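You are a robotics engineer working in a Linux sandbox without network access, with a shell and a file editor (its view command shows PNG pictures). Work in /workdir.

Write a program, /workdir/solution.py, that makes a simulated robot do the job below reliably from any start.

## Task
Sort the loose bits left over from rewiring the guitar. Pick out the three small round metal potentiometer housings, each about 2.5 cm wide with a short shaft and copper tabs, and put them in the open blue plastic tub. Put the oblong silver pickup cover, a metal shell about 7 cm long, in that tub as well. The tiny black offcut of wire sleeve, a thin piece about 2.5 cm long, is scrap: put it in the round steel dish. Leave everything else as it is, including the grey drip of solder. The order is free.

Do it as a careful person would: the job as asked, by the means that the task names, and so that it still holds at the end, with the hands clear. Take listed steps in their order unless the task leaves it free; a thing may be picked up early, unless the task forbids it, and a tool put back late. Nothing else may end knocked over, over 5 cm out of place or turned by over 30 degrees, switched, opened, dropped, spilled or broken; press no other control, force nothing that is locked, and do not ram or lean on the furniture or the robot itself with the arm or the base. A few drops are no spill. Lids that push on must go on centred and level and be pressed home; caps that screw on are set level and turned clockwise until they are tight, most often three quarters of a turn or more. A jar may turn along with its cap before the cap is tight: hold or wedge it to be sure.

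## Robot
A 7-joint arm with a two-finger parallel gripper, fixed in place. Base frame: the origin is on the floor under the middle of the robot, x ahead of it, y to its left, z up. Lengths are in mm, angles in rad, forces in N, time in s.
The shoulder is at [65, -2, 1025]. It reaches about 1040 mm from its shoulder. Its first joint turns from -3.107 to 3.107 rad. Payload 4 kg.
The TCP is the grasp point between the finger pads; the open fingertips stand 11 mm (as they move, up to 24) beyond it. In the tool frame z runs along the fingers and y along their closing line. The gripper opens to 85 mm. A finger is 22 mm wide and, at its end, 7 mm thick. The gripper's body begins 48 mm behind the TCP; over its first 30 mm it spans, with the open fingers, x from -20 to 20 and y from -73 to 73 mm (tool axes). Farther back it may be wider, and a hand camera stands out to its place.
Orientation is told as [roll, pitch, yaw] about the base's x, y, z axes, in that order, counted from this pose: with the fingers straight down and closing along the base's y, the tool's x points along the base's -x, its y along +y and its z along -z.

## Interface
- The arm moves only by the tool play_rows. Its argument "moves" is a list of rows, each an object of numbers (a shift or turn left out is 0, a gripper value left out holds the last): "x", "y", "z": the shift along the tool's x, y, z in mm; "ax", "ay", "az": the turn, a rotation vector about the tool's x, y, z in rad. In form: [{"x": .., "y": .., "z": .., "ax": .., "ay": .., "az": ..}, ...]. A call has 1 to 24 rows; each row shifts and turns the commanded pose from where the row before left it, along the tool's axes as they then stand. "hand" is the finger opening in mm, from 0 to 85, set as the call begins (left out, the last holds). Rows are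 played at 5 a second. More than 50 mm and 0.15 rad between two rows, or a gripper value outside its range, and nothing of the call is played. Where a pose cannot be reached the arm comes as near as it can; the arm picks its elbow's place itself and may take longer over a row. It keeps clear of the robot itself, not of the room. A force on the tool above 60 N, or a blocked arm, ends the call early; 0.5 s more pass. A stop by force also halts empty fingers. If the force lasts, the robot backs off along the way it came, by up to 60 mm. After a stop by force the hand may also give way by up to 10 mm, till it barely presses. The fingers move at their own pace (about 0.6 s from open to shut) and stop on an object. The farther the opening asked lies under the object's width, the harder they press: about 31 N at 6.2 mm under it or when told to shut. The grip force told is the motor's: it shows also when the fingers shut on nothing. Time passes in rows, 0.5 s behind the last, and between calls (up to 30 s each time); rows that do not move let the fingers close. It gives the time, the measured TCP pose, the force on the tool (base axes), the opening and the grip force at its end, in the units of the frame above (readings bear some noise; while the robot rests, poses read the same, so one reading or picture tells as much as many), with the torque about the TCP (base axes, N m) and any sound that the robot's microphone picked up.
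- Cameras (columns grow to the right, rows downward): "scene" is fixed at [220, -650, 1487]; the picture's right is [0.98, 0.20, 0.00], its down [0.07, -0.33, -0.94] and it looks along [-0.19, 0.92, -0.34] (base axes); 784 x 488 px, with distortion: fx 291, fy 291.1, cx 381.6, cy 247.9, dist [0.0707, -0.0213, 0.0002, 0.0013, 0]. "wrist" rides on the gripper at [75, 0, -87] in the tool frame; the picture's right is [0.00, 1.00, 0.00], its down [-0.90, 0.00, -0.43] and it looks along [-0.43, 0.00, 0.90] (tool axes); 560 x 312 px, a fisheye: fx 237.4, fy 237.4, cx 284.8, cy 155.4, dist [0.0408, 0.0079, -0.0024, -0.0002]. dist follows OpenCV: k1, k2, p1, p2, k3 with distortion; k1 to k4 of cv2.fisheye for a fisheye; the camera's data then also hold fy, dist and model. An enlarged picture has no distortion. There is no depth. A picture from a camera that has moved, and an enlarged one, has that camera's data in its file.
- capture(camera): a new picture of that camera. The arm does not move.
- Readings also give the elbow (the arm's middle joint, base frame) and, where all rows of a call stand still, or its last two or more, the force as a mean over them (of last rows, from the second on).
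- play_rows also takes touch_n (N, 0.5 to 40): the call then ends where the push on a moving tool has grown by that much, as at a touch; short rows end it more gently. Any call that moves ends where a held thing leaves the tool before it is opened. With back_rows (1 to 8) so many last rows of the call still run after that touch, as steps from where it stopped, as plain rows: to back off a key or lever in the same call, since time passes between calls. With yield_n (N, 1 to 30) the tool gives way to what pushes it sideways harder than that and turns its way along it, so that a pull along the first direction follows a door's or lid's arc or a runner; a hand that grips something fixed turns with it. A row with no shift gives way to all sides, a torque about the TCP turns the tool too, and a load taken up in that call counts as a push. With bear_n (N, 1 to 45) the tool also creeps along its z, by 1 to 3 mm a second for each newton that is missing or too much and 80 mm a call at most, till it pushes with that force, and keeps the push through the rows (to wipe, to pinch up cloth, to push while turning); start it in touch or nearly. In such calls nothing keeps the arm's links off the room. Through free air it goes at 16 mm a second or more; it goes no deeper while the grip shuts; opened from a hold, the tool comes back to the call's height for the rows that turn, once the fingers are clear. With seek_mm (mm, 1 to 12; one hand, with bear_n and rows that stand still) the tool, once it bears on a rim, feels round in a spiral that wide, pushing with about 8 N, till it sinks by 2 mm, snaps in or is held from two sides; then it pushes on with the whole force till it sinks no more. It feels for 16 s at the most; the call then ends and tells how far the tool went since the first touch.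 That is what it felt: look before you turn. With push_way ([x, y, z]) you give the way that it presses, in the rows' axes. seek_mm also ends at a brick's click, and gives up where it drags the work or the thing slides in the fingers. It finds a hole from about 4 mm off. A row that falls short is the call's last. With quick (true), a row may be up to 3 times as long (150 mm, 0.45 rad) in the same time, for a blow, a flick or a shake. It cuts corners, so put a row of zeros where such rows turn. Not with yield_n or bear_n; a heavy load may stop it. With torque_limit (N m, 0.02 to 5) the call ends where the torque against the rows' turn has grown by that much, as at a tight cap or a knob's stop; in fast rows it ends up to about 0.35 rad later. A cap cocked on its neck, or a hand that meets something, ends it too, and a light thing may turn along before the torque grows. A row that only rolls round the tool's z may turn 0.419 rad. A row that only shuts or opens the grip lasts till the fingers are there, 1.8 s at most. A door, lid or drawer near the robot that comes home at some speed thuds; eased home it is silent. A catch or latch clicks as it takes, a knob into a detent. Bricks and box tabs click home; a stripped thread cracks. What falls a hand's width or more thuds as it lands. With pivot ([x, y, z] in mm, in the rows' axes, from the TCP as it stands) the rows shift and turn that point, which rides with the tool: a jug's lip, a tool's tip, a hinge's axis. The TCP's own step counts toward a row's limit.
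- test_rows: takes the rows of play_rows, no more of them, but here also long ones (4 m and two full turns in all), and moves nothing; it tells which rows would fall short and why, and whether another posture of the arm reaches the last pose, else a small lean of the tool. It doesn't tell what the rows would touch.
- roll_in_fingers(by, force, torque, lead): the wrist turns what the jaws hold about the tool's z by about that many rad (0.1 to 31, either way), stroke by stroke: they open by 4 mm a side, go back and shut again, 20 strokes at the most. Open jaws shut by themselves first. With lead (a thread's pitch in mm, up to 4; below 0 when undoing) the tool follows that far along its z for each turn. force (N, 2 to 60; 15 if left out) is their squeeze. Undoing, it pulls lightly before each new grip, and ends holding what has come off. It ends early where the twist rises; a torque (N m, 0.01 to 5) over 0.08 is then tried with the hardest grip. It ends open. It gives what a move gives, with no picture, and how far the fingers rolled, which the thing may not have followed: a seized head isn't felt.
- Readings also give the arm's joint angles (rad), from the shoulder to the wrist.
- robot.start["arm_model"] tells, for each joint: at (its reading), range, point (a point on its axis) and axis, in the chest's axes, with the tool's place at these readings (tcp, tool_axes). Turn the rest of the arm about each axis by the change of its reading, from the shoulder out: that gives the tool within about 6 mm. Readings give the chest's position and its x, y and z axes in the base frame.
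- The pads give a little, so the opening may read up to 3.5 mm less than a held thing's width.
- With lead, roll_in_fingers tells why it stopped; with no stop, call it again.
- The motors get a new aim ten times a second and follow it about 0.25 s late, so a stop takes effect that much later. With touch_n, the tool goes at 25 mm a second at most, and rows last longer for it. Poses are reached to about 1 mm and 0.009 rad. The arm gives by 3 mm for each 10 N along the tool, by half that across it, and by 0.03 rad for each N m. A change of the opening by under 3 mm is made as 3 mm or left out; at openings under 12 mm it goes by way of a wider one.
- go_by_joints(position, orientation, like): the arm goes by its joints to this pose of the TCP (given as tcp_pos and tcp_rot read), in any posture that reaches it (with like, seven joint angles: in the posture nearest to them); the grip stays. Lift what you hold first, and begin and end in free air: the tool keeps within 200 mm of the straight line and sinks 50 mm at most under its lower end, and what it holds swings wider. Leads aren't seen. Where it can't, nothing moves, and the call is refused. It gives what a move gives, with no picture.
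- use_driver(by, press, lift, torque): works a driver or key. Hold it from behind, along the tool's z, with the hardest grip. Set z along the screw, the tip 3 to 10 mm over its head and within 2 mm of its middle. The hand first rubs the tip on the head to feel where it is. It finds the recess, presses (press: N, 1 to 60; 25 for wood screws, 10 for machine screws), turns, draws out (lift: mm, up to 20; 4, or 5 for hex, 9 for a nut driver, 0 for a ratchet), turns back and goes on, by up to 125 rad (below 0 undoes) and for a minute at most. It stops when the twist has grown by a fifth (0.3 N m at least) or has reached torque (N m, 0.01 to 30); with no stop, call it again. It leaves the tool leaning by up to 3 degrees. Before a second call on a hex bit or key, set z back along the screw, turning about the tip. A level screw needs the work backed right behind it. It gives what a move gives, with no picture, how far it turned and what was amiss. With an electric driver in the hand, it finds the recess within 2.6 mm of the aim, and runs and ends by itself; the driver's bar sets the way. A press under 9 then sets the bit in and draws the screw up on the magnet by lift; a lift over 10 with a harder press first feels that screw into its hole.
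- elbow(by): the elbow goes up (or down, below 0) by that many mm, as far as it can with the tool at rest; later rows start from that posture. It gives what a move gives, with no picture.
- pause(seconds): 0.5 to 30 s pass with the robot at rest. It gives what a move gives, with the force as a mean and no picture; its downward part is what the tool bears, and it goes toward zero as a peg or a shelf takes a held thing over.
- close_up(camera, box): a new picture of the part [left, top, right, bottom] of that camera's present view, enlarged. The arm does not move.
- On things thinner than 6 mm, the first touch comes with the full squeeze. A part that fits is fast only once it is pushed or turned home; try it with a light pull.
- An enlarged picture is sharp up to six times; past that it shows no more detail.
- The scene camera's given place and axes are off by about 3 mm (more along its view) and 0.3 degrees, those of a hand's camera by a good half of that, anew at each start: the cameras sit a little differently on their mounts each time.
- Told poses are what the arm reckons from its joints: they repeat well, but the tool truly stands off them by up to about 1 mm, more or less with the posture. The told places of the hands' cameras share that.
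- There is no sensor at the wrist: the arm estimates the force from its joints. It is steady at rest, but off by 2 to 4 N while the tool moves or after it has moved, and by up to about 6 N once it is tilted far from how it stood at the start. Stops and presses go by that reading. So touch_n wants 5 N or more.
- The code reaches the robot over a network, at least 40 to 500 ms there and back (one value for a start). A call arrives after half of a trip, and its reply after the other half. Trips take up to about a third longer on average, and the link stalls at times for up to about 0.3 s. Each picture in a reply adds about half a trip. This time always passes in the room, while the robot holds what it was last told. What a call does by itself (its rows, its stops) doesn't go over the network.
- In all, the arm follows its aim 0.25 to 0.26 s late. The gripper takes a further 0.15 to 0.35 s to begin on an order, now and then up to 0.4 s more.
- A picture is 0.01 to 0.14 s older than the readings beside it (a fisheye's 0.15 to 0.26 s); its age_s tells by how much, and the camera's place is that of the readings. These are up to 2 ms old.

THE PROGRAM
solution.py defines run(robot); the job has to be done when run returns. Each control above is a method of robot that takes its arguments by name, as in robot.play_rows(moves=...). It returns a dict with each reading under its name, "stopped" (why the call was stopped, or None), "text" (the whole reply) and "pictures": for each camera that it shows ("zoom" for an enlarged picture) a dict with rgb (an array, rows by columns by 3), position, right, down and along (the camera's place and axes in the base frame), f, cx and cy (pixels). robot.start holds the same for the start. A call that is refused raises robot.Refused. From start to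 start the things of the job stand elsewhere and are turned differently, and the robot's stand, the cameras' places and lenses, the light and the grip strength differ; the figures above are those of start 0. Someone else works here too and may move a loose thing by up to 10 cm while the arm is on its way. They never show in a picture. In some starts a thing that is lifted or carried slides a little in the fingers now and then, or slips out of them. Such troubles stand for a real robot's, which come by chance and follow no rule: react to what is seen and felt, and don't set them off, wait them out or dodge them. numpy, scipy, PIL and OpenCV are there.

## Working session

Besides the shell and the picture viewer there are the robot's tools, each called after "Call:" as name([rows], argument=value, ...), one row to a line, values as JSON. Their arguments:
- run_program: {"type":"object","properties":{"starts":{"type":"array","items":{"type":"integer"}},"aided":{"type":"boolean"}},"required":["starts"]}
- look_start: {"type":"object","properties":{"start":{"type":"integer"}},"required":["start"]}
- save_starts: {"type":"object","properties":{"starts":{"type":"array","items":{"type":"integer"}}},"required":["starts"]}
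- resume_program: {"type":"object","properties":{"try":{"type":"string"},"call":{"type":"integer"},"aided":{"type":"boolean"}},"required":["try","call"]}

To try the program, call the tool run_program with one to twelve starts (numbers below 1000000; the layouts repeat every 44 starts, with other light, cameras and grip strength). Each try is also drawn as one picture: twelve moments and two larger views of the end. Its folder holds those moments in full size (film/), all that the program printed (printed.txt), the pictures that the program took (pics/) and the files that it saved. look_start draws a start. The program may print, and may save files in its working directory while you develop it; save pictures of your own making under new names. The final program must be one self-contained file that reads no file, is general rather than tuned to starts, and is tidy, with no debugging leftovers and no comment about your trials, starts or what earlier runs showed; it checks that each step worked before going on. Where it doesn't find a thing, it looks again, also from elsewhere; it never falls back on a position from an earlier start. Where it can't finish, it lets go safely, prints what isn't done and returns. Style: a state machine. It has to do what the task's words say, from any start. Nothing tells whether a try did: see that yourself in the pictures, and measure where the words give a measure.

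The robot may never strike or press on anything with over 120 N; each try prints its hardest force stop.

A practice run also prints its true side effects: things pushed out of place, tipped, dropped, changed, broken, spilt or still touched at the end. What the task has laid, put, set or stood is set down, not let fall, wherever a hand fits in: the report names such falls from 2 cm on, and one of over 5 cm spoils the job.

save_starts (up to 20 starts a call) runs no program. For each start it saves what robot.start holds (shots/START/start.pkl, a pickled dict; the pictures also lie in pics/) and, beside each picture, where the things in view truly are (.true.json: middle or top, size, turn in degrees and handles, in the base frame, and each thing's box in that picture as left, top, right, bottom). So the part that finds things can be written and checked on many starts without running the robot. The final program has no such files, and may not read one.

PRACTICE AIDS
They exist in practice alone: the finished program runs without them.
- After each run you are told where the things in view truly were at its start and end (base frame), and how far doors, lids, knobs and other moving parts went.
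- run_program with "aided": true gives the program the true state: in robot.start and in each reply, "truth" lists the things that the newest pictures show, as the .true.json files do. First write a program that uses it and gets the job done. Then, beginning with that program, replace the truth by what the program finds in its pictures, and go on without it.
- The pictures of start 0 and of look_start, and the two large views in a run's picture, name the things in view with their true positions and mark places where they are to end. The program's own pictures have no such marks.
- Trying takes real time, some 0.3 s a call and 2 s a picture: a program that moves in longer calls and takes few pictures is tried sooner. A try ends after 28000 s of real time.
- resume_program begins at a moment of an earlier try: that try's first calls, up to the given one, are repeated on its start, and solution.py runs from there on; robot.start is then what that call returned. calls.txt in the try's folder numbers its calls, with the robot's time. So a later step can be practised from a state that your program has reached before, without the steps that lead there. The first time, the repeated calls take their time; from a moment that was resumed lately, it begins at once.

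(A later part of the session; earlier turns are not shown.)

Call:
run_program(starts=[704897,830401,1001,168532,286845,777545,295336,261982,283962,552611])

```text
start 704897: the program ran to its end; ended at 382 s after 240 calls; force stops 0; side effects: none; picture: runs/027_start704897/film.png
truly, at the start (base frame, mm): spare pot middle [690.0, 179.0, 770.0], turned -75.0 degrees; parts tub middle [330.0, 520.0, 782.0], turned -90.0 degrees; spare pot middle [662.0, 226.0, 770.0], turned 9.0 degrees; spare pot middle [509.0, 244.0, 770.0], turned -89.0 degrees; pickup cover middle [600.0, 250.0, 767.0], turned -100.0 degrees; sleeve offcut middle [703.0, 103.0, 762.0], turned 66.0 degrees; steel parts dish middle [350.0, 250.0, 781.0], turned 180.0 degrees; extension lead middle [155.0, 258.0, 1497.0]
truly, at the end (base frame, mm): spare pot middle [316.0, 488.0, 774.0], turned -89.0 degrees; parts tub middle [330.0, 520.0, 782.0], turned -90.0 degrees; spare pot middle [350.0, 487.0, 774.0], turned 107.0 degrees; spare pot middle [334.0, 516.0, 774.0], turned 0.0 degrees; pickup cover middle [332.0, 552.0, 771.0], turned -178.0 degrees; sleeve offcut middle [352.0, 256.0, 776.0], turned 60.0 degrees; steel parts dish middle [350.0, 250.0, 781.0], turned 180.0 degrees; dry tip sponge middle [464.0, 12.0, 811.0], turned 169.0 degrees; extension socket middle [366.0, 65.0, 783.0], turned -7.0 degrees; soldering iron plug middle [360.0, 20.0, 783.0], turned -7.0 degrees; soldering iron middle [447.0, -78.0, 835.0], turned -11.0 degrees; soldering stand middle [449.0, -64.0, 804.0], turned 169.0 degrees; soldering iron cord middle [497.0, -52.0, 767.0]; marker pen cap middle [284.0, -81.0, 767.0], turned -172.0 degrees; angled jack plug middle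 [443.0, 376.0, 766.0], turned 85.0 degrees; drill chuck middle [768.0, 317.0, 958.0], turned to 0.0 degrees (shut 0.0, open 360.0)
truly, parts that move: drill chuck turns from 0 (shut) to 360 (open) degrees: 0 at the start, 0 to 0 on the way, 0 at the end; drill clutch ring turns from 0 (shut) to 180 (open) degrees: 0 at the start, 0 to 0 on the way, 0 at the end; soldering iron switch slides from 0 (shut) to 8 (open) mm: 0 at the start, 0 to 0 on the way, 0 at the end; drill trigger slides from 0 (shut) to 7 (open) mm: -0 at the start, -0 to -0 on the way, -0 at the end; drill battery release latch turns from 0 (shut) to 12 (open) degrees: -0 at the start, -0 to -0 on the way, -0 at the end; tuner power key slides from 0 (shut) to 2 (open) mm: -0 at the start, -0 to -0 on the way, -0 at the end; sixth string tuning peg turns from 0 (shut) to 360 (open) degrees: 0 at the start, 0 to 0 on the way, 0 at the end; fifth string tuning peg turns from 0 (shut) to 360 (open) degrees: 0 at the start, 0 to 0 on the way, 0 at the end
Done: the pots and the cover are in the tub, the offcut is in the dish.

start 830401: the program ran to its end; ended at 383 s after 244 calls; force stops 0; side effects: none; picture: runs/027_start830401/film.png
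truly, at the start (base frame, mm): spare pot middle [706.0, 366.0, 770.0], turned 44.0 degrees; parts tub middle [330.0, 620.0, 782.0], turned -90.0 degrees; spare pot middle [457.0, 298.0, 770.0], turned 15.0 degrees; spare pot middle [769.0, 313.0, 770.0], turned 21.0 degrees; pickup cover middle [686.0, 216.0, 767.0], turned 70.0 degrees; steel parts dish middle [350.0, 350.0, 781.0], turned 180.0 degrees; extension lead middle [162.0, 375.0, 1498.0]; extension socket middle [368.0, 165.0, 784.0], turned -8.0 degrees
truly, at the end (base frame, mm): spare pot middle [322.0, 656.0, 774.0], turned 118.0 degrees; parts tub middle [330.0, 620.0, 782.0], turned -90.0 degrees; spare pot middle [322.0, 626.0, 774.0], turned -31.0 degrees; spare pot middle [357.0, 645.0, 774.0], turned 104.0 degrees; pickup cover middle [330.0, 591.0, 771.0], turned 0.0 degrees; sleeve offcut middle [339.0, 364.0, 776.0], turned -46.0 degrees; steel parts dish middle [350.0, 350.0, 781.0], turned 180.0 degrees; soldering iron middle [447.0, 22.0, 835.0], turned -11.0 degrees; dry tip sponge middle [464.0, 111.0, 811.0], turned 169.0 degrees; soldering stand middle [449.0, 36.0, 804.0], turned 169.0 degrees; soldering iron plug middle [360.0, 120.0, 783.0], turned -7.0 degrees; extension socket middle [366.0, 165.0, 783.0], turned -7.0 degrees; soldering iron cord middle [497.0, 48.0, 767.0]; marker pen cap middle [284.0, 19.0, 767.0], turned -172.0 degrees; marker pen middle [290.0, -27.0, 766.0], turned -172.0 degrees; wiring jig middle [640.0, -160.0, 777.0], turned 180.0 degrees
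truly, parts that move: drill chuck turns from 0 (shut) to 360 (open) degrees: 0 at the start, 0 to 0 on the way, 0 at the end; soldering iron switch slides from 0 (shut) to 8 (open) mm: 0 at the start, 0 to 0 on the way, 0 at the end; drill clutch ring turns from 0 (shut) to 180 (open) degrees: 0 at the start, 0 to 0 on the way, 0 at the end; drill trigger slides from 0 (shut) to 7 (open) mm: -0 at the start, -0 to -0 on the way, -0 at the end; drill battery release latch turns from 0 (shut) to 12 (open) degrees: -0 at the start, -0 to -0 on the way, -0 at the end; drill direction switch slides from -4 (shut) to 4 (open) mm: -4 at the start, -4 to -4 on the way, -4 at the end; sixth string tuning peg turns from 0 (shut) to 360 (open) degrees: 0 at the start, 0 to 0 on the way, 0 at the end; fifth string tuning peg turns from 0 (shut) to 360 (open) degrees: 0 at the start, 0 to 0 on the way, 0 at the end
Done: the pots and the cover are in the tub, the offcut is in the dish.

start 1001: the program ran to its end; ended at 454 s after 281 calls; force stops 0; side effects: none; picture: runs/027_start1001/film.png
truly, at the start (base frame, mm): spare pot middle [706.0, 366.0, 770.0], turned 44.0 degrees; parts tub middle [330.0, 620.0, 782.0], turned -90.0 degrees; spare pot middle [457.0, 298.0, 770.0], turned 15.0 degrees; spare pot middle [769.0, 313.0, 770.0], turned 21.0 degrees; pickup cover middle [686.0, 216.0, 767.0], turned 70.0 degrees; sleeve offcut middle [862.0, 301.0, 762.0], turned -96.0 degrees; steel parts dish middle [350.0, 350.0, 781.0], turned 180.0 degrees; extension lead middle [179.0, 367.0, 1495.0]; extension socket middle [368.0, 165.0, 783.0], turned -10.0 degrees; soldering iron plug middle [360.0, 120.0, 783.0], turned -10.0 degrees
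truly, at the end (base frame, mm): spare pot middle [359.0, 647.0, 774.0], turned -134.0 degrees; parts tub middle [329.0, 616.0, 782.0], turned -90.0 degrees; spare pot middle [329.0, 620.0, 774.0], turned -1.0 degrees; spare pot middle [317.0, 651.0, 774.0], turned 91.0 degrees; pickup cover middle [330.0, 586.0, 771.0], turned 0.0 degrees; sleeve offcut middle [347.0, 355.0, 776.0], turned -75.0 degrees; steel parts dish middle [350.0, 350.0, 781.0], turned 180.0 degrees; soldering iron middle [447.0, 22.0, 835.0], turned -11.0 degrees; dry tip sponge middle [464.0, 111.0, 811.0], turned 169.0 degrees; soldering stand middle [449.0, 36.0, 804.0], turned 169.0 degrees; soldering iron plug middle [360.0, 120.0, 783.0], turned -10.0 degrees; extension socket middle [368.0, 165.0, 783.0], turned -10.0 degrees; soldering iron cord middle [497.0, 48.0, 767.0]; marker pen cap middle [284.0, 19.0, 767.0], turned -172.0 degrees; marker pen middle [290.0, -27.0, 766.0], turned -172.0 degrees; wiring jig middle [640.0, -160.0, 777.0], turned 180.0 degrees
truly, parts that move: soldering iron switch slides from 0 (shut) to 8 (open) mm: 0 at the start, 0 to 0 on the way, 0 at the end; drill chuck turns from 0 (shut) to 360 (open) degrees: 0 at the start, 0 to 0 on the way, 0 at the end; drill clutch ring turns from 0 (shut) to 180 (open) degrees: 0 at the start, 0 to 0 on the way, 0 at the end; drill trigger slides from 0 (shut) to 7 (open) mm: -0 at the start, -0 to -0 on the way, -0 at the end; drill battery release latch turns from 0 (shut) to 12 (open) degrees: -0 at the start, -0 to -0 on the way, -0 at the end; drill direction switch slides from -4 (shut) to 4 (open) mm: -4 at the start, -4 to -4 on the way, -4 at the end; tuner power key slides from 0 (shut) to 2 (open)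 mm: -0 at the start, -0 to -0 on the way, -0 at the end; sixth string tuning peg turns from 0 (shut) to 360 (open) degrees: 0 at the start, 0 to 0 on the way, 0 at the end
Done: the pots and the cover are in the tub, the offcut is in the dish.

start 168532: the program ran to its end; ended at 380 s after 242 calls; force stops 0; side effects: none; picture: runs/027_start168532/film.png
truly, at the start (base frame, mm): spare pot middle [506.0, 298.0, 770.0], turned 76.0 degrees; parts tub middle [330.0, 570.0, 782.0], turned -90.0 degrees; spare pot middle [500.0, 254.0, 770.0], turned -40.0 degrees; spare pot middle [685.0, 243.0, 770.0], turned -35.0 degrees; pickup cover middle [619.0, 284.0, 767.0], turned -41.0 degrees; steel parts dish middle [350.0, 300.0, 781.0], turned 180.0 degrees; fourth string tuning peg middle [287.0, 721.0, 810.0], turned to 0.0 degrees (shut 0.0, open 360.0); extension lead middle [164.0, 322.0, 1498.0]; angled jack plug middle [443.0, 426.0, 766.0], turned 85.0 degrees; fifth string tuning peg middle [327.0, 721.0, 808.0], turned to 0.0 degrees (shut 0.0, open 360.0); sixth string tuning peg middle [367.0, 721.0, 807.0], turned to 0.0 degrees (shut 0.0, open 360.0)
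truly, at the end (base frame, mm): spare pot middle [308.0, 603.0, 774.0], turned 138.0 degrees; parts tub middle [330.0, 570.0, 782.0], turned -90.0 degrees; spare pot middle [331.0, 574.0, 774.0], turned -16.0 degrees; spare pot middle [355.0, 601.0, 774.0], turned -90.0 degrees; pickup cover middle [330.0, 539.0, 771.0], turned 0.0 degrees; sleeve offcut middle [334.0, 316.0, 776.0], turned 135.0 degrees; steel parts dish middle [350.0, 300.0, 781.0], turned 180.0 degrees; dry tip sponge middle [464.0, 61.0, 811.0], turned 169.0 degrees; soldering iron middle [447.0, -28.0, 835.0], turned -11.0 degrees; extension socket middle [368.0, 115.0, 783.0], turned -10.0 degrees; soldering iron plug middle [360.0, 70.0, 783.0], turned -10.0 degrees; soldering stand middle [449.0, -14.0, 804.0], turned 169.0 degrees; soldering iron cord middle [497.0, -2.0, 767.0]; marker pen cap middle [284.0, -31.0, 767.0], turned -172.0 degrees; marker pen middle [290.0, -77.0, 766.0], turned -172.0 degrees; drill chuck middle [768.0, 367.0, 958.0], turned to 0.0 degrees (shut 0.0, open 360.0)
truly, parts that move: fourth string tuning peg turns from 0 (shut) to 360 (open) degrees: 0 at the start, 0 to 0 on the way, 0 at the end; fifth string tuning peg turns from 0 (shut) to 360 (open) degrees: 0 at the start, 0 to 0 on the way, 0 at the end; sixth string tuning peg turns from 0 (shut) to 360 (open) degrees: 0 at the start, 0 to 0 on the way, 0 at the end; drill chuck turns from 0 (shut) to 360 (open) degrees: 0 at the start, 0 to 0 on the way, 0 at the end; drill clutch ring turns from 0 (shut) to 180 (open) degrees: 0 at the start, 0 to 0 on the way, 0 at the end; drill trigger slides from 0 (shut) to 7 (open) mm: -0 at the start, -0 to -0 on the way, -0 at the end; drill battery release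 latch turns from 0 (shut) to 12 (open) degrees: -0 at the start, -0 to -0 on the way, -0 at the end; drill direction switch slides from -4 (shut) to 4 (open) mm: -4 at the start, -4 to -4 on the way, -4 at the end
Done: the pots and the cover are in the tub, the offcut is in the dish.

start 286845: the program ran to its end; ended at 355 s after 229 calls; force stops 0; side effects: none; picture: runs/027_start286845/film.png
truly, at the start (base frame, mm): spare pot middle [552.0, 352.0, 770.0], turned 5.0 degrees; parts tub middle [330.0, 620.0, 782.0], turned -90.0 degrees; spare pot middle [485.0, 346.0, 770.0], turned -49.0 degrees; spare pot middle [600.0, 342.0, 770.0], turned -126.0 degrees; pickup cover middle [705.0, 300.0, 767.0], turned -36.0 degrees; sleeve offcut middle [769.0, 267.0, 762.0], turned 116.0 degrees; steel parts dish middle [350.0, 350.0, 781.0], turned 180.0 degrees; angled jack plug middle [443.0, 476.0, 766.0], turned 85.0 degrees; extension socket middle [368.0, 165.0, 783.0], turned -10.0 degrees; soldering iron plug middle [360.0, 121.0, 783.0], turned -10.0 degrees; small pick bag middle [503.0, 578.0, 769.0], turned 175.0 degrees; dry tip sponge middle [464.0, 112.0, 811.0], turned 169.0 degrees; fourth string tuning peg middle [286.0, 771.0, 810.0], turned to 0.0 degrees (shut 0.0, open 360.0); fifth string tuning peg middle [326.0, 771.0, 808.0], turned to 0.0 degrees (shut 0.0, open 360.0)
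truly, at the end (base frame, mm): spare pot middle [345.0, 585.0, 774.0], turned 91.0 degrees; parts tub middle [330.0, 620.0, 782.0], turned -90.0 degrees; spare pot middle [330.0, 619.0, 774.0], turned 0.0 degrees; spare pot middle [313.0, 587.0, 774.0], turned -88.0 degrees; pickup cover middle [330.0, 654.0, 771.0], turned 0.0 degrees; sleeve offcut middle [351.0, 355.0, 776.0], turned 166.0 degrees; steel parts dish middle [350.0, 350.0, 781.0], turned -180.0 degrees; soldering iron middle [447.0, 22.0, 835.0], turned -11.0 degrees; dry tip sponge middle [464.0, 112.0, 811.0], turned 169.0 degrees; soldering stand middle [449.0, 36.0, 804.0], turned 169.0 degrees; soldering iron plug middle [360.0, 121.0, 783.0], turned -10.0 degrees; extension socket middle [368.0, 165.0, 783.0], turned -10.0 degrees; soldering iron cord middle [497.0, 48.0, 767.0]; marker pen cap middle [284.0, 19.0, 767.0], turned -172.0 degrees; marker pen middle [290.0, -27.0, 766.0], turned -172.0 degrees; wiring jig middle [640.0, -160.0, 777.0], turned -180.0 degrees
truly, parts that move: fourth string tuning peg turns from 0 (shut) to 360 (open) degrees: 0 at the start, 0 to 0 on the way, 0 at the end; fifth string tuning peg turns from 0 (shut) to 360 (open) degrees: 0 at the start, 0 to 0 on the way, 0 at the end; soldering iron switch slides from 0 (shut) to 8 (open) mm: 0 at the start, 0 to 0 on the way, 0 at the end; drill chuck turns from 0 (shut) to 360 (open) degrees: 0 at the start, 0 to 0 on the way, 0 at the end; drill clutch ring turns from 0 (shut) to 180 (open) degrees: 0 at the start, 0 to 0 on the way, 0 at the end; drill trigger slides from 0 (shut) to 7 (open) mm: -0 at the start, -0 to -0 on the way, -0 at the end; drill battery release latch turns from 0 (shut) to 12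 (open) degrees: -0 at the start, -0 to -0 on the way, -0 at the end; drill direction switch slides from -4 (shut) to 4 (open) mm: -4 at the start, -4 to -4 on the way, -4 at the end
Done: the pots and the cover are in the tub, the offcut is in the dish.

start 777545: the program ran to its end; ended at 367 s after 236 calls; force stops 0; side effects: none; picture: runs/027_start777545/film.png
truly, at the start (base frame, mm): spare pot middle [530.0, 360.0, 770.0], turned 180.0 degrees; parts tub middle [330.0, 620.0, 782.0], turned -90.0 degrees; spare pot middle [736.0, 346.0, 770.0], turned 165.0 degrees; spare pot middle [741.0, 282.0, 770.0], turned 164.0 degrees; pickup cover middle [680.0, 178.0, 767.0], turned 132.0 degrees; steel parts dish middle [350.0, 350.0, 781.0], turned 180.0 degrees; dry tip sponge middle [464.0, 111.0, 811.0], turned 169.0 degrees; extension socket middle [368.0, 165.0, 783.0], turned -10.0 degrees; angled jack plug middle [443.0, 476.0, 766.0], turned 85.0 degrees; soldering iron plug middle [360.0, 120.0, 783.0], turned -10.0 degrees; drill chuck middle [768.0, 417.0, 958.0], turned to 0.0 degrees (shut 0.0, open 360.0); drill clutch ring middle [768.0, 449.0, 958.0], turned to 0.0 degrees (shut 0.0, open 180.0); soldering iron switch middle [442.0, -3.0, 846.0], slid to 0.0 (shut 0.0, open 8.0); soldering iron middle [447.0, 22.0, 835.0], turned -11.0 degrees; soldering stand middle [449.0, 36.0, 804.0], turned 169.0 degrees; soldering iron cord middle [497.0, 48.0, 767.0]
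truly, at the end (base frame, mm): spare pot middle [309.0, 653.0, 774.0], turned 86.0 degrees; parts tub middle [331.0, 620.0, 782.0], turned -90.0 degrees; spare pot middle [336.0, 619.0, 774.0], turned 161.0 degrees; spare pot middle [344.0, 653.0, 774.0], turned 107.0 degrees; pickup cover middle [330.0, 592.0, 771.0], turned 179.0 degrees; sleeve offcut middle [351.0, 359.0, 776.0], turned 75.0 degrees; steel parts dish middle [350.0, 350.0, 781.0], turned 180.0 degrees; soldering iron switch middle [442.0, -3.0, 846.0], slid to 0.0 (shut 0.0, open 8.0); soldering iron middle [447.0, 22.0, 835.0], turned -11.0 degrees; dry tip sponge middle [464.0, 111.0, 811.0], turned 169.0 degrees; soldering stand middle [449.0, 36.0, 804.0], turned 169.0 degrees; soldering iron plug middle [360.0, 120.0, 783.0], turned -10.0 degrees; extension socket middle [368.0, 165.0, 783.0], turned -10.0 degrees; soldering iron cord middle [497.0, 48.0, 767.0]; marker pen cap middle [284.0, 19.0, 767.0], turned -172.0 degrees; marker pen middle [290.0, -27.0, 766.0], turned -172.0 degrees
truly, parts that move: drill chuck turns from 0 (shut) to 360 (open) degrees: 0 at the start, 0 to 0 on the way, 0 at the end; drill clutch ring turns from 0 (shut) to 180 (open) degrees: 0 at the start, 0 to 0 on the way, 0 at the end; soldering iron switch slides from 0 (shut) to 8 (open) mm: 0 at the start, 0 to 0 on the way, 0 at the end; drill trigger slides from 0 (shut) to 7 (open) mm: -0 at the start, -0 to -0 on the way, -0 at the end; drill battery release latch turns from 0 (shut) to 12 (open) degrees: -0 at the start, -0 to -0 on the way, -0 at the end; drill direction switch slides from -4 (shut) to 4 (open) mm: -4 at the start, -4 to -4 on the way, -4 at the end; sixth string tuning peg turns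 from 0 (shut) to 360 (open) degrees: 0 at the start, 0 to 0 on the way, 0 at the end; fifth string tuning peg turns from 0 (shut) to 360 (open) degrees: 0 at the start, 0 to 0 on the way, 0 at the end
Done: the pots and the cover are in the tub, the offcut is in the dish.

start 295336: the program ran to its end; ended at 436 s after 258 calls; force stops 0; side effects: none; picture: runs/027_start295336/film.png
truly, at the start (base frame, mm): spare pot middle [667.0, 134.0, 770.0], turned -149.0 degrees; parts tub middle [330.0, 570.0, 782.0], turned -90.0 degrees; spare pot middle [454.0, 256.0, 770.0], turned 129.0 degrees; spare pot middle [707.0, 185.0, 770.0], turned 56.0 degrees; pickup cover middle [729.0, 238.0, 767.0], turned 171.0 degrees; steel parts dish middle [350.0, 300.0, 781.0], turned 180.0 degrees; dry tip sponge middle [464.0, 62.0, 811.0], turned 169.0 degrees; extension socket middle [368.0, 115.0, 783.0], turned -10.0 degrees; drill chuck middle [768.0, 367.0, 958.0], turned to 0.0 degrees (shut 0.0, open 360.0); angled jack plug middle [443.0, 426.0, 766.0], turned 85.0 degrees; soldering iron plug middle [360.0, 71.0, 783.0], turned -10.0 degrees; drill clutch ring middle [768.0, 399.0, 958.0], turned to 0.0 degrees (shut 0.0, open 180.0); soldering iron switch middle [442.0, -53.0, 846.0], slid to 0.0 (shut 0.0, open 8.0); soldering iron middle [447.0, -28.0, 835.0], turned -11.0 degrees; drill trigger middle [767.0, 434.0, 911.0], slid to -0.0 (shut 0.0, open 7.0); soldering stand middle [449.0, -14.0, 804.0], turned 169.0 degrees
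truly, at the end (base frame, mm): spare pot middle [355.0, 604.0, 774.0], turned -86.0 degrees; parts tub middle [330.0, 570.0, 782.0], turned -90.0 degrees; spare pot middle [332.0, 577.0, 774.0], turned 18.0 degrees; spare pot middle [310.0, 603.0, 774.0], turned 85.0 degrees; pickup cover middle [330.0, 541.0, 771.0], turned 0.0 degrees; sleeve offcut middle [360.0, 299.0, 776.0], turned 165.0 degrees; steel parts dish middle [350.0, 300.0, 781.0], turned -180.0 degrees; dry tip sponge middle [464.0, 62.0, 811.0], turned 169.0 degrees; soldering iron middle [447.0, -28.0, 835.0], turned -11.0 degrees; extension socket middle [368.0, 115.0, 783.0], turned -10.0 degrees; soldering iron plug middle [360.0, 71.0, 783.0], turned -10.0 degrees; soldering stand middle [449.0, -14.0, 804.0], turned 169.0 degrees; soldering iron cord middle [497.0, -2.0, 767.0]; marker pen cap middle [284.0, -31.0, 767.0], turned -172.0 degrees; marker pen middle [290.0, -77.0, 766.0], turned -172.0 degrees; drill chuck middle [768.0, 367.0, 958.0], turned to 0.0 degrees (shut 0.0, open 360.0)
truly, parts that move: drill chuck turns from 0 (shut) to 360 (open) degrees: 0 at the start, 0 to 0 on the way, 0 at the end; drill clutch ring turns from 0 (shut) to 180 (open) degrees: 0 at the start, 0 to 0 on the way, 0 at the end; soldering iron switch slides from 0 (shut) to 8 (open) mm: 0 at the start, 0 to 0 on the way, 0 at the end; drill trigger slides from 0 (shut) to 7 (open) mm: -0 at the start, -0 to -0 on the way, -0 at the end; drill battery release latch turns from 0 (shut) to 12 (open) degrees: -0 at the start, -0 to -0 on the way, -0 at the end; tuner power key slides from 0 (shut) to 2 (open) mm: -0 at the start, -0 to -0 on the way, -0 at the end; drill direction switch slides from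 -4 (shut) to 4 (open) mm: -4 at the start, -4 to -4 on the way, -4 at the end; sixth string tuning peg turns from 0 (shut) to 360 (open) degrees: 0 at the start, 0 to 0 on the way, 0 at the end
Done: the pots and the cover are in the tub, the offcut is in the dish.

start 261982: the program ran to its end; ended at 496 s after 276 calls; force stops 0; side effects: none; picture: runs/027_start261982/film.png
truly, at the start (base frame, mm): spare pot middle [665.0, 261.0, 770.0], turned -52.0 degrees; parts tub middle [330.0, 520.0, 782.0], turned -90.0 degrees; spare pot middle [454.0, 222.0, 770.0], turned -111.0 degrees; spare pot middle [538.0, 249.0, 770.0], turned 14.0 degrees; pickup cover middle [601.0, 212.0, 767.0], turned 69.0 degrees; steel parts dish middle [350.0, 250.0, 781.0], turned 180.0 degrees; soldering iron middle [446.0, -78.0, 835.0], turned -11.0 degrees; soldering stand middle [449.0, -64.0, 804.0], turned 169.0 degrees; dry tip sponge middle [464.0, 11.0, 811.0], turned 169.0 degrees; soldering iron cord middle [497.0, -52.0, 767.0]; soldering iron plug middle [360.0, 20.0, 783.0], turned -10.0 degrees; marker pen middle [290.0, -127.0, 766.0], turned -172.0 degrees; marker pen cap middle [284.0, -81.0, 767.0], turned -172.0 degrees; extension socket middle [368.0, 65.0, 783.0], turned -10.0 degrees; wiring jig middle [640.0, -260.0, 777.0], turned 180.0 degrees; solder reel middle [543.0, -398.0, 773.0], turned 180.0 degrees
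truly, at the end (base frame, mm): spare pot middle [312.0, 551.0, 774.0], turned 86.0 degrees; parts tub middle [330.0, 520.0, 782.0], turned -90.0 degrees; spare pot middle [350.0, 555.0, 774.0], turned 89.0 degrees; spare pot middle [323.0, 528.0, 774.0], turned 0.0 degrees; pickup cover middle [330.0, 493.0, 771.0], turned 0.0 degrees; sleeve offcut middle [365.0, 249.0, 776.0], turned 165.0 degrees; steel parts dish middle [350.0, 250.0, 781.0], turned 180.0 degrees; dry tip sponge middle [464.0, 11.0, 811.0], turned 169.0 degrees; extension socket middle [368.0, 65.0, 783.0], turned -10.0 degrees; soldering iron plug middle [360.0, 20.0, 783.0], turned -10.0 degrees; soldering iron middle [446.0, -78.0, 835.0], turned -11.0 degrees; soldering stand middle [449.0, -64.0, 804.0], turned 169.0 degrees; soldering iron cord middle [497.0, -52.0, 767.0]; marker pen cap middle [284.0, -81.0, 767.0], turned -172.0 degrees; angled jack plug middle [443.0, 376.0, 766.0], turned 85.0 degrees; drill chuck middle [768.0, 317.0, 958.0], turned to 0.0 degrees (shut 0.0, open 360.0)
truly, parts that move: drill chuck turns from 0 (shut) to 360 (open) degrees: 0 at the start, 0 to 0 on the way, 0 at the end; drill clutch ring turns from 0 (shut) to 180 (open) degrees: 0 at the start, 0 to 0 on the way, 0 at the end; soldering iron switch slides from 0 (shut) to 8 (open) mm: 0 at the start, 0 to 0 on the way, 0 at the end; drill trigger slides from 0 (shut) to 7 (open) mm: -0 at the start, -0 to -0 on the way, -0 at the end; drill battery release latch turns from 0 (shut) to 12 (open) degrees: -0 at the start, -0 to -0 on the way, -0 at the end; sixth string tuning peg turns from 0 (shut) to 360 (open) degrees: 0 at the start, 0 to 0 on the way, 0 at the end; fifth string tuning peg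 turns from 0 (shut) to 360 (open) degrees: 0 at the start, 0 to 0 on the way, 0 at the end; fourth string tuning peg turns from 0 (shut) to 360 (open) degrees: 0 at the start, 0 to 0 on the way, 0 at the end
Done: the pots and the cover are in the tub, the offcut is in the dish.

start 283962: the simulator could not run this start; take another

start 552611: the program ran to its end; ended at 451 s after 239 calls; force stops 0; side effects: none; picture: runs/027_start552611/film.png
truly, at the start (base frame, mm): spare pot middle [775.0, 143.0, 770.0], turned 17.0 degrees; parts tub middle [380.0, 520.0, 782.0], turned -90.0 degrees; spare pot middle [760.0, 207.0, 770.0], turned 111.0 degrees; spare pot middle [536.0, 273.0, 770.0], turned -82.0 degrees; pickup cover middle [712.0, 140.0, 767.0], turned 102.0 degrees; sleeve offcut middle [753.0, -21.0, 762.0], turned 107.0 degrees; steel parts dish middle [400.0, 250.0, 781.0], turned 180.0 degrees; soldering iron middle [497.0, -78.0, 835.0], turned -11.0 degrees; dry tip sponge middle [514.0, 12.0, 811.0], turned 169.0 degrees; soldering stand middle [499.0, -64.0, 804.0], turned 169.0 degrees; soldering iron plug middle [410.0, 21.0, 783.0], turned -10.0 degrees; marker pen middle [340.0, -127.0, 766.0], turned -172.0 degrees; marker pen cap middle [334.0, -81.0, 767.0], turned -172.0 degrees; extension socket middle [418.0, 65.0, 783.0], turned -10.0 degrees; soldering iron cord middle [547.0, -52.0, 767.0]
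truly, at the end (base frame, mm): spare pot middle [359.0, 553.0, 774.0], turned 116.0 degrees; parts tub middle [380.0, 520.0, 782.0], turned -90.0 degrees; spare pot middle [397.0, 555.0, 774.0], turned 86.0 degrees; spare pot middle [381.0, 523.0, 774.0], turned -2.0 degrees; pickup cover middle [382.0, 491.0, 771.0], turned -180.0 degrees; sleeve offcut middle [407.0, 248.0, 776.0], turned 165.0 degrees; steel parts dish middle [400.0, 250.0, 781.0], turned -180.0 degrees; dry tip sponge middle [514.0, 12.0, 811.0], turned 169.0 degrees; extension socket middle [418.0, 65.0, 783.0], turned -10.0 degrees; soldering iron plug middle [410.0, 21.0, 783.0], turned -10.0 degrees; soldering iron middle [497.0, -78.0, 835.0], turned -11.0 degrees; soldering stand middle [499.0, -64.0, 804.0], turned 169.0 degrees; soldering iron cord middle [547.0, -52.0, 767.0]; marker pen cap middle [334.0, -81.0, 767.0], turned -172.0 degrees; marker pen middle [340.0, -127.0, 766.0], turned -172.0 degrees; angled jack plug middle [493.0, 376.0, 766.0], turned 85.0 degrees
truly, parts that move: soldering iron switch slides from 0 (shut) to 8 (open) mm: 0 at the start, 0 to 0 on the way, 0 at the end; drill chuck turns from 0 (shut) to 360 (open) degrees: 0 at the start, 0 to 0 on the way, 0 at the end; drill clutch ring turns from 0 (shut) to 180 (open) degrees: 0 at the start, 0 to 0 on the way, 0 at the end; drill trigger slides from 0 (shut) to 7 (open) mm: -0 at the start, -0 to -0 on the way, -0 at the end; drill battery release latch turns from 0 (shut) to 12 (open) degrees: -0 at the start, -0 to -0 on the way, -0 at the end; sixth string tuning peg turns from 0 (shut) to 360 (open) degrees: 0 at the start, 0 to 0 on the way, 0 at the end; fifth string tuning peg turns from 0 (shut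) to 360 (open) degrees: 0 at the start, 0 to 0 on the way, 0 at the end; fourth string tuning peg turns from 0 (shut) to 360 (open) degrees: 0 at the start, 0 to 0 on the way, 0 at the end
Done: the pots and the cover are in the tub, the offcut is in the dish.
```

```bash
cd /workdir && cat chk.sh; ./chk.sh 027 150; cat parts/30_find.py
```

```text
#!/bin/bash
# usage: chk.sh RUN
for d in /workdir/runs/$1_start*; do echo "== $(basename $d) grasp: $(grep 'grasp cost' $d/log.txt | awk '{printf "%s ",$3}') down: $(grep -A2 '== set_down' $d/log.txt | grep '^touch' | tr -d '[]' | awk '{printf "%s ",$4}')"; grep -E 'STOP|NO TOUCH|FAILED|SLIP|NO PATH|== search|== put_back' $d/log.txt | cut -c1-${2:-170}; grep contents $d/log.txt | tail -2 | head -1; done
== 027_start1001 grasp: 0.3 6.6 9.9 0.5 11.5 8.3 0.6  down: 6.69 -0.77 -1.86 0.42 0.17 
STOP stopped in row 5: the held thing left the tool; the commande [843.3  267.2  816.6   -2.08   0.43   0.76] [-0.56  1.2  -1.4  -0.   -0.   -0.01] [0
SLIP [843.3 267.2 816.6  -2.1   0.4   0.8]
STOP stopped in row 5: the held thing left the tool; the commande [715.9  234.2  834.1   -1.54  -0.01   0.73] [-0.19  0.51  0.13 -0.   -0.01 -0.  ] [0
SLIP [715.9 234.2 834.1  -1.5  -0.    0.7]
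contents [([-24.0, -1.0], 2366), ([32.0, -28.0], 485), ([35.0, 9.0], 486)] [1, 3, 1]
== 027_start168532 grasp: 0.5 1.6 2.3 1.1 7.9  down: -0.71 -0.55 -0.53 -0.06 -0.07 
contents [([-25.0, 1.0], 2386), ([31.0, -21.0], 488), ([36.0, 21.0], 498)] [1, 3, 1]
== 027_start261982 grasp: 0.3 3.2 0.3 0.3 0.3 4.7  down: -0.46 -0.63 -0.85 7.73 -0.06 
FAILED PICK
contents [([-13.0, 4.0], 3028), ([33.0, -24.0], 501)] [1, 3, 1]
== 027_start286845 grasp: 7.0 0.3 0.3 0.3 7.6  down: -0.44 -0.79 -1.28 -0.54 0.71 
contents [([-37.0, -18.0], 520), ([-35.0, 21.0], 521), ([-5.0, 0.0], 502), ([33.0, 0.0], 1804)] [1, 3, 1]
== 027_start295336 grasp: 5.8 0.3 0.3 1.0 0.3  down: -0.47 -1.17 -0.37 5.44 -0.13 
contents [([-24.0, -1.0], 2422), ([32.0, 17.0], 504), ([33.0, -21.0], 501)] [1, 3, 1]
== 027_start552611 grasp: 0.3 2.0 3.3 0.3 0.3  down: -0.4 -1.12 -2.47 -0.2 0.2 
contents [([-25.0, -2.0], 2388), ([33.0, 19.0], 506), ([34.0, -20.0], 506)] [1, 3, 1]
== 027_start704897 grasp: 0.5 1.2 2.4 0.3 0.3  down: -0.57 -0.5 0.15 -0.43 0.05 
contents [([-33.0, 18.0], 529), ([-33.0, -23.0], 524), ([-7.0, -4.0], 509), ([31.0, -2.0], 1786)] [1, 3, 1]
== 027_start777545 grasp: 0.3 2.0 0.3 7.8 1.1  down: 0.31 -0.55 -0.12 -0.92 -0.53 
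contents [([-23.0, -2.0], 2388), ([32.0, 19.0], 495), ([33.0, -17.0], 512)] [1, 3, 1]
== 027_start830401 grasp: 0.3 9.9 7.4 0.5 11.4  down: -0.48 -3.22 2.48 -0.33 1.18 
contents [([-22.0, 1.0], 2365), ([26.0, -30.0], 482), ([37.0, 5.0], 500)] [1, 3, 1]
# ---------------------------------------------------------------- finding things

def bench_level(first, second):
    """The height of the plane on which the cloth's weave agrees in two pictures; None if there is none."""
    def agreement(z):
        grid = Grid((first.aim(z) + second.aim(z)) / 2, 180, 2)
        (seen_a, a, odd_a), (seen_b, b, odd_b) = (v.lay(grid, z, v.light, v.odd) for v in (first, second))
        both = seen_a & seen_b & (odd_a < 1) & (odd_b < 1)
        if both.sum() < 2000:
            return -1.0
        a, b = (np.clip(w - cv2.blur(w, (9, 9)), -0.1, 0.1)[both] for w in (a, b))
        return float(np.corrcoef(a, b)[0, 1])

    coarse = max(np.arange(first.eye[2] - 600, first.eye[2] - 250, 4), key=agreement)
    fine = max(np.arange(coarse - 4, coarse + 4, 0.5), key=agreement)
    return float(fine) if agreement(fine) > 0.45 else None


def blobs(mask, least, most):
    """The connected parts of a mask whose cell count is in range, as (rows, columns)."""
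    count, labels, stats, _ = cv2.connectedComponentsWithStats(mask.astype(np.uint8))
    for label in range(1, count):
        left, top, width, height, area = stats[label]
        if least <= area <= most:
            rows, columns = np.nonzero(labels[top:top + height, left:left + width] == label)
            yield rows + top, columns + left


def solid(mask, hole, neck):
    """A mask with holes of up to `hole` cells filled and parts thinner than `neck` cut off."""
    mask = mask.astype(np.uint8)
    for cells in list(blobs(mask == 0, 1, hole)):
        mask[cells] = 1
    return cv2.morphologyEx(mask, cv2.MORPH_OPEN, disc(neck), borderValue=0) > 0


def oblong(points):
    """Middle, direction of the long side, length and width of the box round some points."""
    middle, (length, width), degrees = cv2.minAreaRect(np.float32(points))
    if length < width:
        length, width, degrees = width, length, degrees + 90
    return np.array(middle), np.radians(degrees), length, width


@dataclass
class Sighting:
    kind: Kind
    xy: np.ndarray
    angle: float        # of the long side, or of a pot's tabs
    misfit: float       # under 1 for a thing that lies as it should, under 2 for a tumbled one
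    view: View
    outline: np.ndarray
    confirmed: bool = False     # by a second view


def find_bits(view, kind, level, middle, half):
    """All that looks like a bit of that kind within `half` of a point on the given level."""
    grid = Grid(middle, half, 0.5 if half <= 150 else 0.8)
    z, area = level + kind.top, grid.cell ** 2
    seen, warm, light, tint, odd = view.lay(grid, z, view.warm, view.light, view.tint, view.odd)
    near_unseen = cv2.dilate(np.uint8(~seen), disc(3), borderType=cv2.BORDER_CONSTANT, borderValue=1) > 0
    if kind is OFFCUT:
        black = -light - 1.5 * np.minimum(warm, 0)      # dark, or grey where it shines
        masks = [seen & (black > limit) & (light < 0) for limit in (0.5, 0.75, 1.0)]
    else:
        metal = seen & (warm > -0.65) & ((warm < -0.14) | (light < -0.55) | (light > 0.5))
        masks = [solid(metal, 150 / area, neck / grid.cell) for neck in (10, 17)]
    size = kind.length * kind.width / area
    found = []
    for cells in (cells for mask in masks for cells in blobs(mask, 0.3 * size, 2 * size)):
        if near_unseen[cells].any() or abs(np.median(tint[cells])) > 0.09 or np.median(warm[cells]) < -0.65:
            continue
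        points = grid.xy[cells]
        xy, angle, length, width = oblong(points)
        parallax = (xy - view.eye[:2]) * kind.top / (view.eye[2] - z)
        if kind is POT:
            angle = bearing(parallax)
        # The sides that face the camera may or may not show; the far edges are the top's own.
        errors, xy = [], np.zeros(2)
        for axis, known in ((heading(angle), kind.length), (heading(angle + np.pi / 2), kind.width)):
            along, slant = points @ axis, parallax @ axis
            excess = np.ptp(along) + grid.cell - known
            side = np.clip(excess, 0, abs(slant))
            xy += axis * ((along.min() + along.max()) / 2 + np.sign(slant) * side / 2)
            errors.append(abs(excess - side) / (2 + 0.1 * known))
        fullness = len(points) * area / max(cv2.contourArea(cv2.convexHull(np.float32(points))), 1)
        misfit = max(*errors, (1 - fullness) / 0.15)
        if misfit >= 2:
            continue
        if kind is POT:
            offsets = Grid((0, 0), 20, 1).xy
            radius = np.linalg.norm(offsets, axis=-1)
            copper = np.clip(grid.read(warm * seen, xy + offsets) - 0.08, 0, 0.2) * (radius < 20)
            angle = bearing((offsets * (copper * (radius > 12))[..., None]).sum((0, 1)))
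            misfit = max(misfit, 2.5 - copper.sum())
        elif kind is COVER:
            misfit = max(misfit, -np.median(light[cells]) / 0.5)
        else:
            # Unlike a stretch of cable, the offcut has a gap beyond each end and cloth along its sides.
            patch = Grid((0, 0), 18, 1).xy
            around = grid.read(odd, xy + patch @ level_axes(angle))
            profile = around[16:21].max(0)
            sides = around[[9, 10, 11, 12, 24, 25, 26, 27], 6:31]
            misfit = max(misfit, profile[:7].min() / 0.6, profile[-7:].min() / 0.6, np.mean(sides > 1) / 0.3)
        if misfit < 2:
            found.append(Sighting(kind, xy, angle, misfit, view, points))
    found.sort(key=lambda s: s.misfit)
    return [s for i, s in enumerate(found) if all(np.linalg.norm(s.xy - t.xy) > 10 for t in found[:i])]


def height_error(sightings, level):
    """How far over its supposed height the rays to a bit cross; 0 if they are too alike to tell."""
    places = np.array([s.xy for s in sightings])
    slopes = np.array([(s.view.eye[:2] - s.xy) / (s.view.eye[2] - level) for s in sightings])
    places, slopes = places - places.mean(0), slopes - slopes.mean(0)
    spread = (slopes ** 2).sum()
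    return float(-(places * slopes).sum() / spread) if spread > 0.012 else 0.0


@dataclass
class Vessel:
    """An open container with a rim in the form of a rounded box."""
    name: str
    length: float
    width: float
    corner: float
    height: float
    taper: float        # how far the foot stands in from the rim
    floor: float
    xy: np.ndarray = None
    angle: float = 0.0
    contents: list = field(default_factory=list)    # patches of points, one a square mm, in its own axes

    def tally(self, brought):
        """How many of the bits that were brought here the contents come to."""
        counts = {kind: 0 for kind in KINDS if kind.home == self.name}
        least = min(kind.area for kind in counts)
        for patch in self.contents:
            area = max(len(patch), least) + least / 2
            for kind in counts:
                number = min(int(area // kind.area), brought[kind] - counts[kind])
                counts[kind] += number
                area -= number * kind.area
        return counts

    def room_inside(self):
        """A map of how far each spot is from the contents."""
        grid = Grid(self.xy, self.length, 1)
        if not self.contents:
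            return grid, np.full(grid.xy.shape[:2], 99.0)
        contents = cKDTree(np.vstack(self.contents) @ level_axes(self.angle) + self.xy)
        return grid, np.minimum(contents.query(grid.xy, distance_upper_bound=20)[0], 99)

    def outline(self, angle):
        """Points all round the rim, from its middle, and their outward normals."""
        core = np.array([self.length, self.width]) / 2 - self.corner
        bends = heading(np.linspace(0, 2 * np.pi, int(self.corner * 0.8), endpoint=False) + 0.01).T
        pairs = [(np.sign(normal) * core, normal) for normal in bends]
        for normal in np.vstack([np.eye(2), -np.eye(2)]):
            run = normal[::-1] * core
            pairs += [(normal * core + share * run, normal)
                      for share in np.linspace(-1, 1, int(np.linalg.norm(run) / 4))]
        cores, normals = (np.array(column) @ level_axes(angle) for column in zip(*pairs))
        return cores + self.corner * normals, normals

    def beyond_rim(self, xy):
        """Level distance of points from the rim's outline: negative inside."""
        local = (xy - self.xy) @ level_axes(self.angle).T
        over = abs(local) - (np.array([self.length, self.width]) / 2 - self.corner)
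        return np.linalg.norm(np.maximum(over, 0), axis=-1) + np.minimum(over.max(-1), 0) - self.corner

    def clearance(self, points, level, hollow=False):
        """The distance of points from the vessel as a solid block, or else from its wall."""
        rise = points[..., 2] - level
        sideways = self.beyond_rim(points[..., :2]) + self.taper * np.clip(1 - rise / self.height, 0, 1)
        if hollow:
            sideways = abs(sideways + 2) - 2
        over = rise - self.height
        return np.where(over > 0, np.hypot(np.maximum(sideways, 0), over), np.maximum(sideways, over))


class RimFit:
    """Lays a vessel's silhouette on the edge of its colour in one picture."""

    def __init__(self, view, vessel, level, middle, half):
        self.vessel, self.eye, self.middle, self.half = vessel, view.eye[:2], middle, half
        self.grid = Grid(middle, half + vessel.length, 1)
        seen, warm, tint, odd = view.lay(self.grid, level + vessel.height, view.warm, view.tint, view.odd)
        if vessel.name == "tub":
            coloured = (warm < -0.5) & (tint < 0.12)
        else:
            coloured = (odd > 0.8) & (warm > -0.6) & (abs(tint) < 0.09)
        self.votes = np.where(coloured, 1, -1).astype(np.int8) * seen
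        self.shrink = 1 - vessel.height / (view.eye[2] - level)

    def matches(self, places, angle, depths):
        """For each place and each point of the outline: 1 with the colour inside it only, NaN if unseen."""
        points, normals = self.vessel.outline(angle)
        rim = places[..., None, :] + points
        foot = self.eye + (rim - self.vessel.taper * normals - self.eye) * self.shrink
        edge = np.where(((foot - rim) * normals).sum(-1, keepdims=True) > 0, foot, rim)
        inside, outside = (np.array([self.grid.read(self.votes, edge + side * depth * normals) for depth in depths])
                           for side in (-1, 1))
        return np.where((inside * outside).all(0), (inside - outside).mean(0) / 2, np.nan)

    def _best(self, middle, half, step, angles, depths):
        places = Grid(middle, half, step).xy.reshape(-1, 2)
        if self.vessel.length == self.vessel.width:
            angles = [0.0]
        scores = np.array([np.nan_to_num(self.matches(places, angle, depths) - 0.4).mean(1) for angle in angles])
        turn, place = np.unravel_index(np.argmax(scores), scores.shape)
        return places[place], angles[turn]

    def refine(self, xy, angle):
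        """The best fit near a guess as (score, xy, angle); None unless what shows of the rim fixes it both ways."""
        xy, angle = self._best(xy, 12, 2, angle + np.linspace(-0.15, 0.15, 7), (3, 7))
        xy, angle = self._best(xy, 3, 1, angle + np.linspace(-0.04, 0.04, 5), (1, 2, 4))
        match = self.matches(xy, angle, (3, 6))
        normals = self.vessel.outline(angle)[1][match > 0.9]
        if np.linalg.eigvalsh(normals.T @ normals)[0] < 0.09 * len(match) or np.nanmean(match) < 0.7:
            return None
        return np.nansum(match - 0.4) / len(match), xy, angle

    def search(self):
        """The best fit anywhere; None unless so much of the rim shows that it leaves no doubt."""
        fit = self.refine(*self._best(self.middle, self.half, 8, np.arange(18) * np.pi / 18, (9,)))
        return fit if fit and fit[0] > 0.26 else None

    def holds(self):
        """Whether what shows of the rim agrees with where the vessel is thought to stand."""
        match = self.matches(self.vessel.xy, self.vessel.angle, (8,))
        return np.nansum(match - 0.5) >= 0


def find_contents(view, vessel, level):
    """What lies in a vessel: anything not blue in the tub, anything thin and dark in the dish."""
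    grid = Grid(vessel.xy, vessel.length / 2 + 10, 1)
    seen, warm, light = view.lay(grid, level + vessel.floor + 8, view.warm, view.light)
    if vessel.name == "tub":
        foreign, least = warm > -0.5, 60
    else:
        foreign, least = cv2.morphologyEx(light, cv2.MORPH_BLACKHAT, disc(11)) > 0.4, 40
    foreign &= seen & (vessel.beyond_rim(grid.xy) < -vessel.taper - 4)
    foreign = cv2.morphologyEx(np.uint8(foreign), cv2.MORPH_CLOSE, disc(5))
    local = (grid.xy - vessel.xy) @ level_axes(vessel.angle).T
    return [local[cells] for cells in blobs(foreign, least, foreign.size)]


def stereo_points(first, second, level):
    """Points on the things that stand over the bench, from two pictures a step apart along x."""
    grid = Grid(second.eye[:2], 480, 1.5)
    seen, images = [], []
    for view in (first, second):
        valid, *channels = view.lay(grid, level, *view.picture["rgb"].transpose(2, 0, 1))
        seen.append(valid)
        images.append(np.uint8(255 * (np.dstack(channels) / 255) ** 0.7))
    matcher = cv2.StereoSGBM_create(minDisparity=-24, numDisparities=80, blockSize=5, P1=400, P2=2400,
                                    disp12MaxDiff=1, uniquenessRatio=15, speckleWindowSize=150, speckleRange=1)
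    shift = matcher.compute(*images) / 16
    rows, columns = np.nonzero(seen[0] & (shift > 0))
    shift = shift[rows, columns]
    good = seen[1][rows, np.maximum(columns - np.rint(shift).astype(int), 0)]
    share = shift * grid.cell / (shift * grid.cell + second.eye[0] - first.eye[0])
    on_bench = np.column_stack([grid.xy[rows, columns], np.full(len(rows), level)])
    return (on_bench + share[:, None] * (first.eye - on_bench))[good]


class Room:
    """What stands over the bench, in cells: found by stereo, cleared where bare cloth shows through."""
    CELL = 8
    LOWEST, TALLEST = 28, 250

    def __init__(self, level):
        self.level = level
        self.origin = np.array([80.0, -480.0, level])
        self.hits = np.zeros((130, 170, 50), np.int32)
        self.distance = np.full(self.hits.shape, 1000, np.float32)
        self.views = []

    def add(self, first, second):
        points = stereo_points(first, second, self.level)
        rise = points[:, 2] - self.level
        index = np.rint((points[(rise > self.LOWEST) & (rise < self.TALLEST)] - self.origin) / self.CELL).astype(int)
        np.add.at(self.hits, tuple(index[((index >= 0) & (index < self.hits.shape)).all(1)].T), 1)
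        self.views += [first, second]

    def settle(self, vessels):
        """Turns the hits into distances. The vessels are left out: their shapes are known."""
        taken = self.hits >= 6
        points = np.argwhere(taken) * self.CELL + self.origin
        denials = sum(2 * (vessel.beyond_rim(points[:, :2]) < 25) for vessel in vessels)
        for view in self.views:
            bare = cv2.erode(np.uint8(view.valid & (view.odd < 0.7)), disc(7), borderValue=0)
            denials += ndimage.map_coordinates(bare, view.project(points).T[::-1], order=0)
        taken[taken] = denials < 2
        labels, _ = ndimage.label(taken, np.ones((3, 3, 3)))
        taken &= np.bincount(labels.ravel())[labels] >= 30
        if taken.any():
            self.distance = ndimage.distance_transform_edt(~taken).astype(np.float32) * self.CELL

    def clearance(self, points):
        index = np.moveaxis((points - self.origin) / self.CELL, -1, 0)
        above = np.maximum(index[2] - self.hits.shape[2], 0) * self.CELL
        return ndimage.map_coordinates(self.distance, index, order=1, mode="nearest") + above
```

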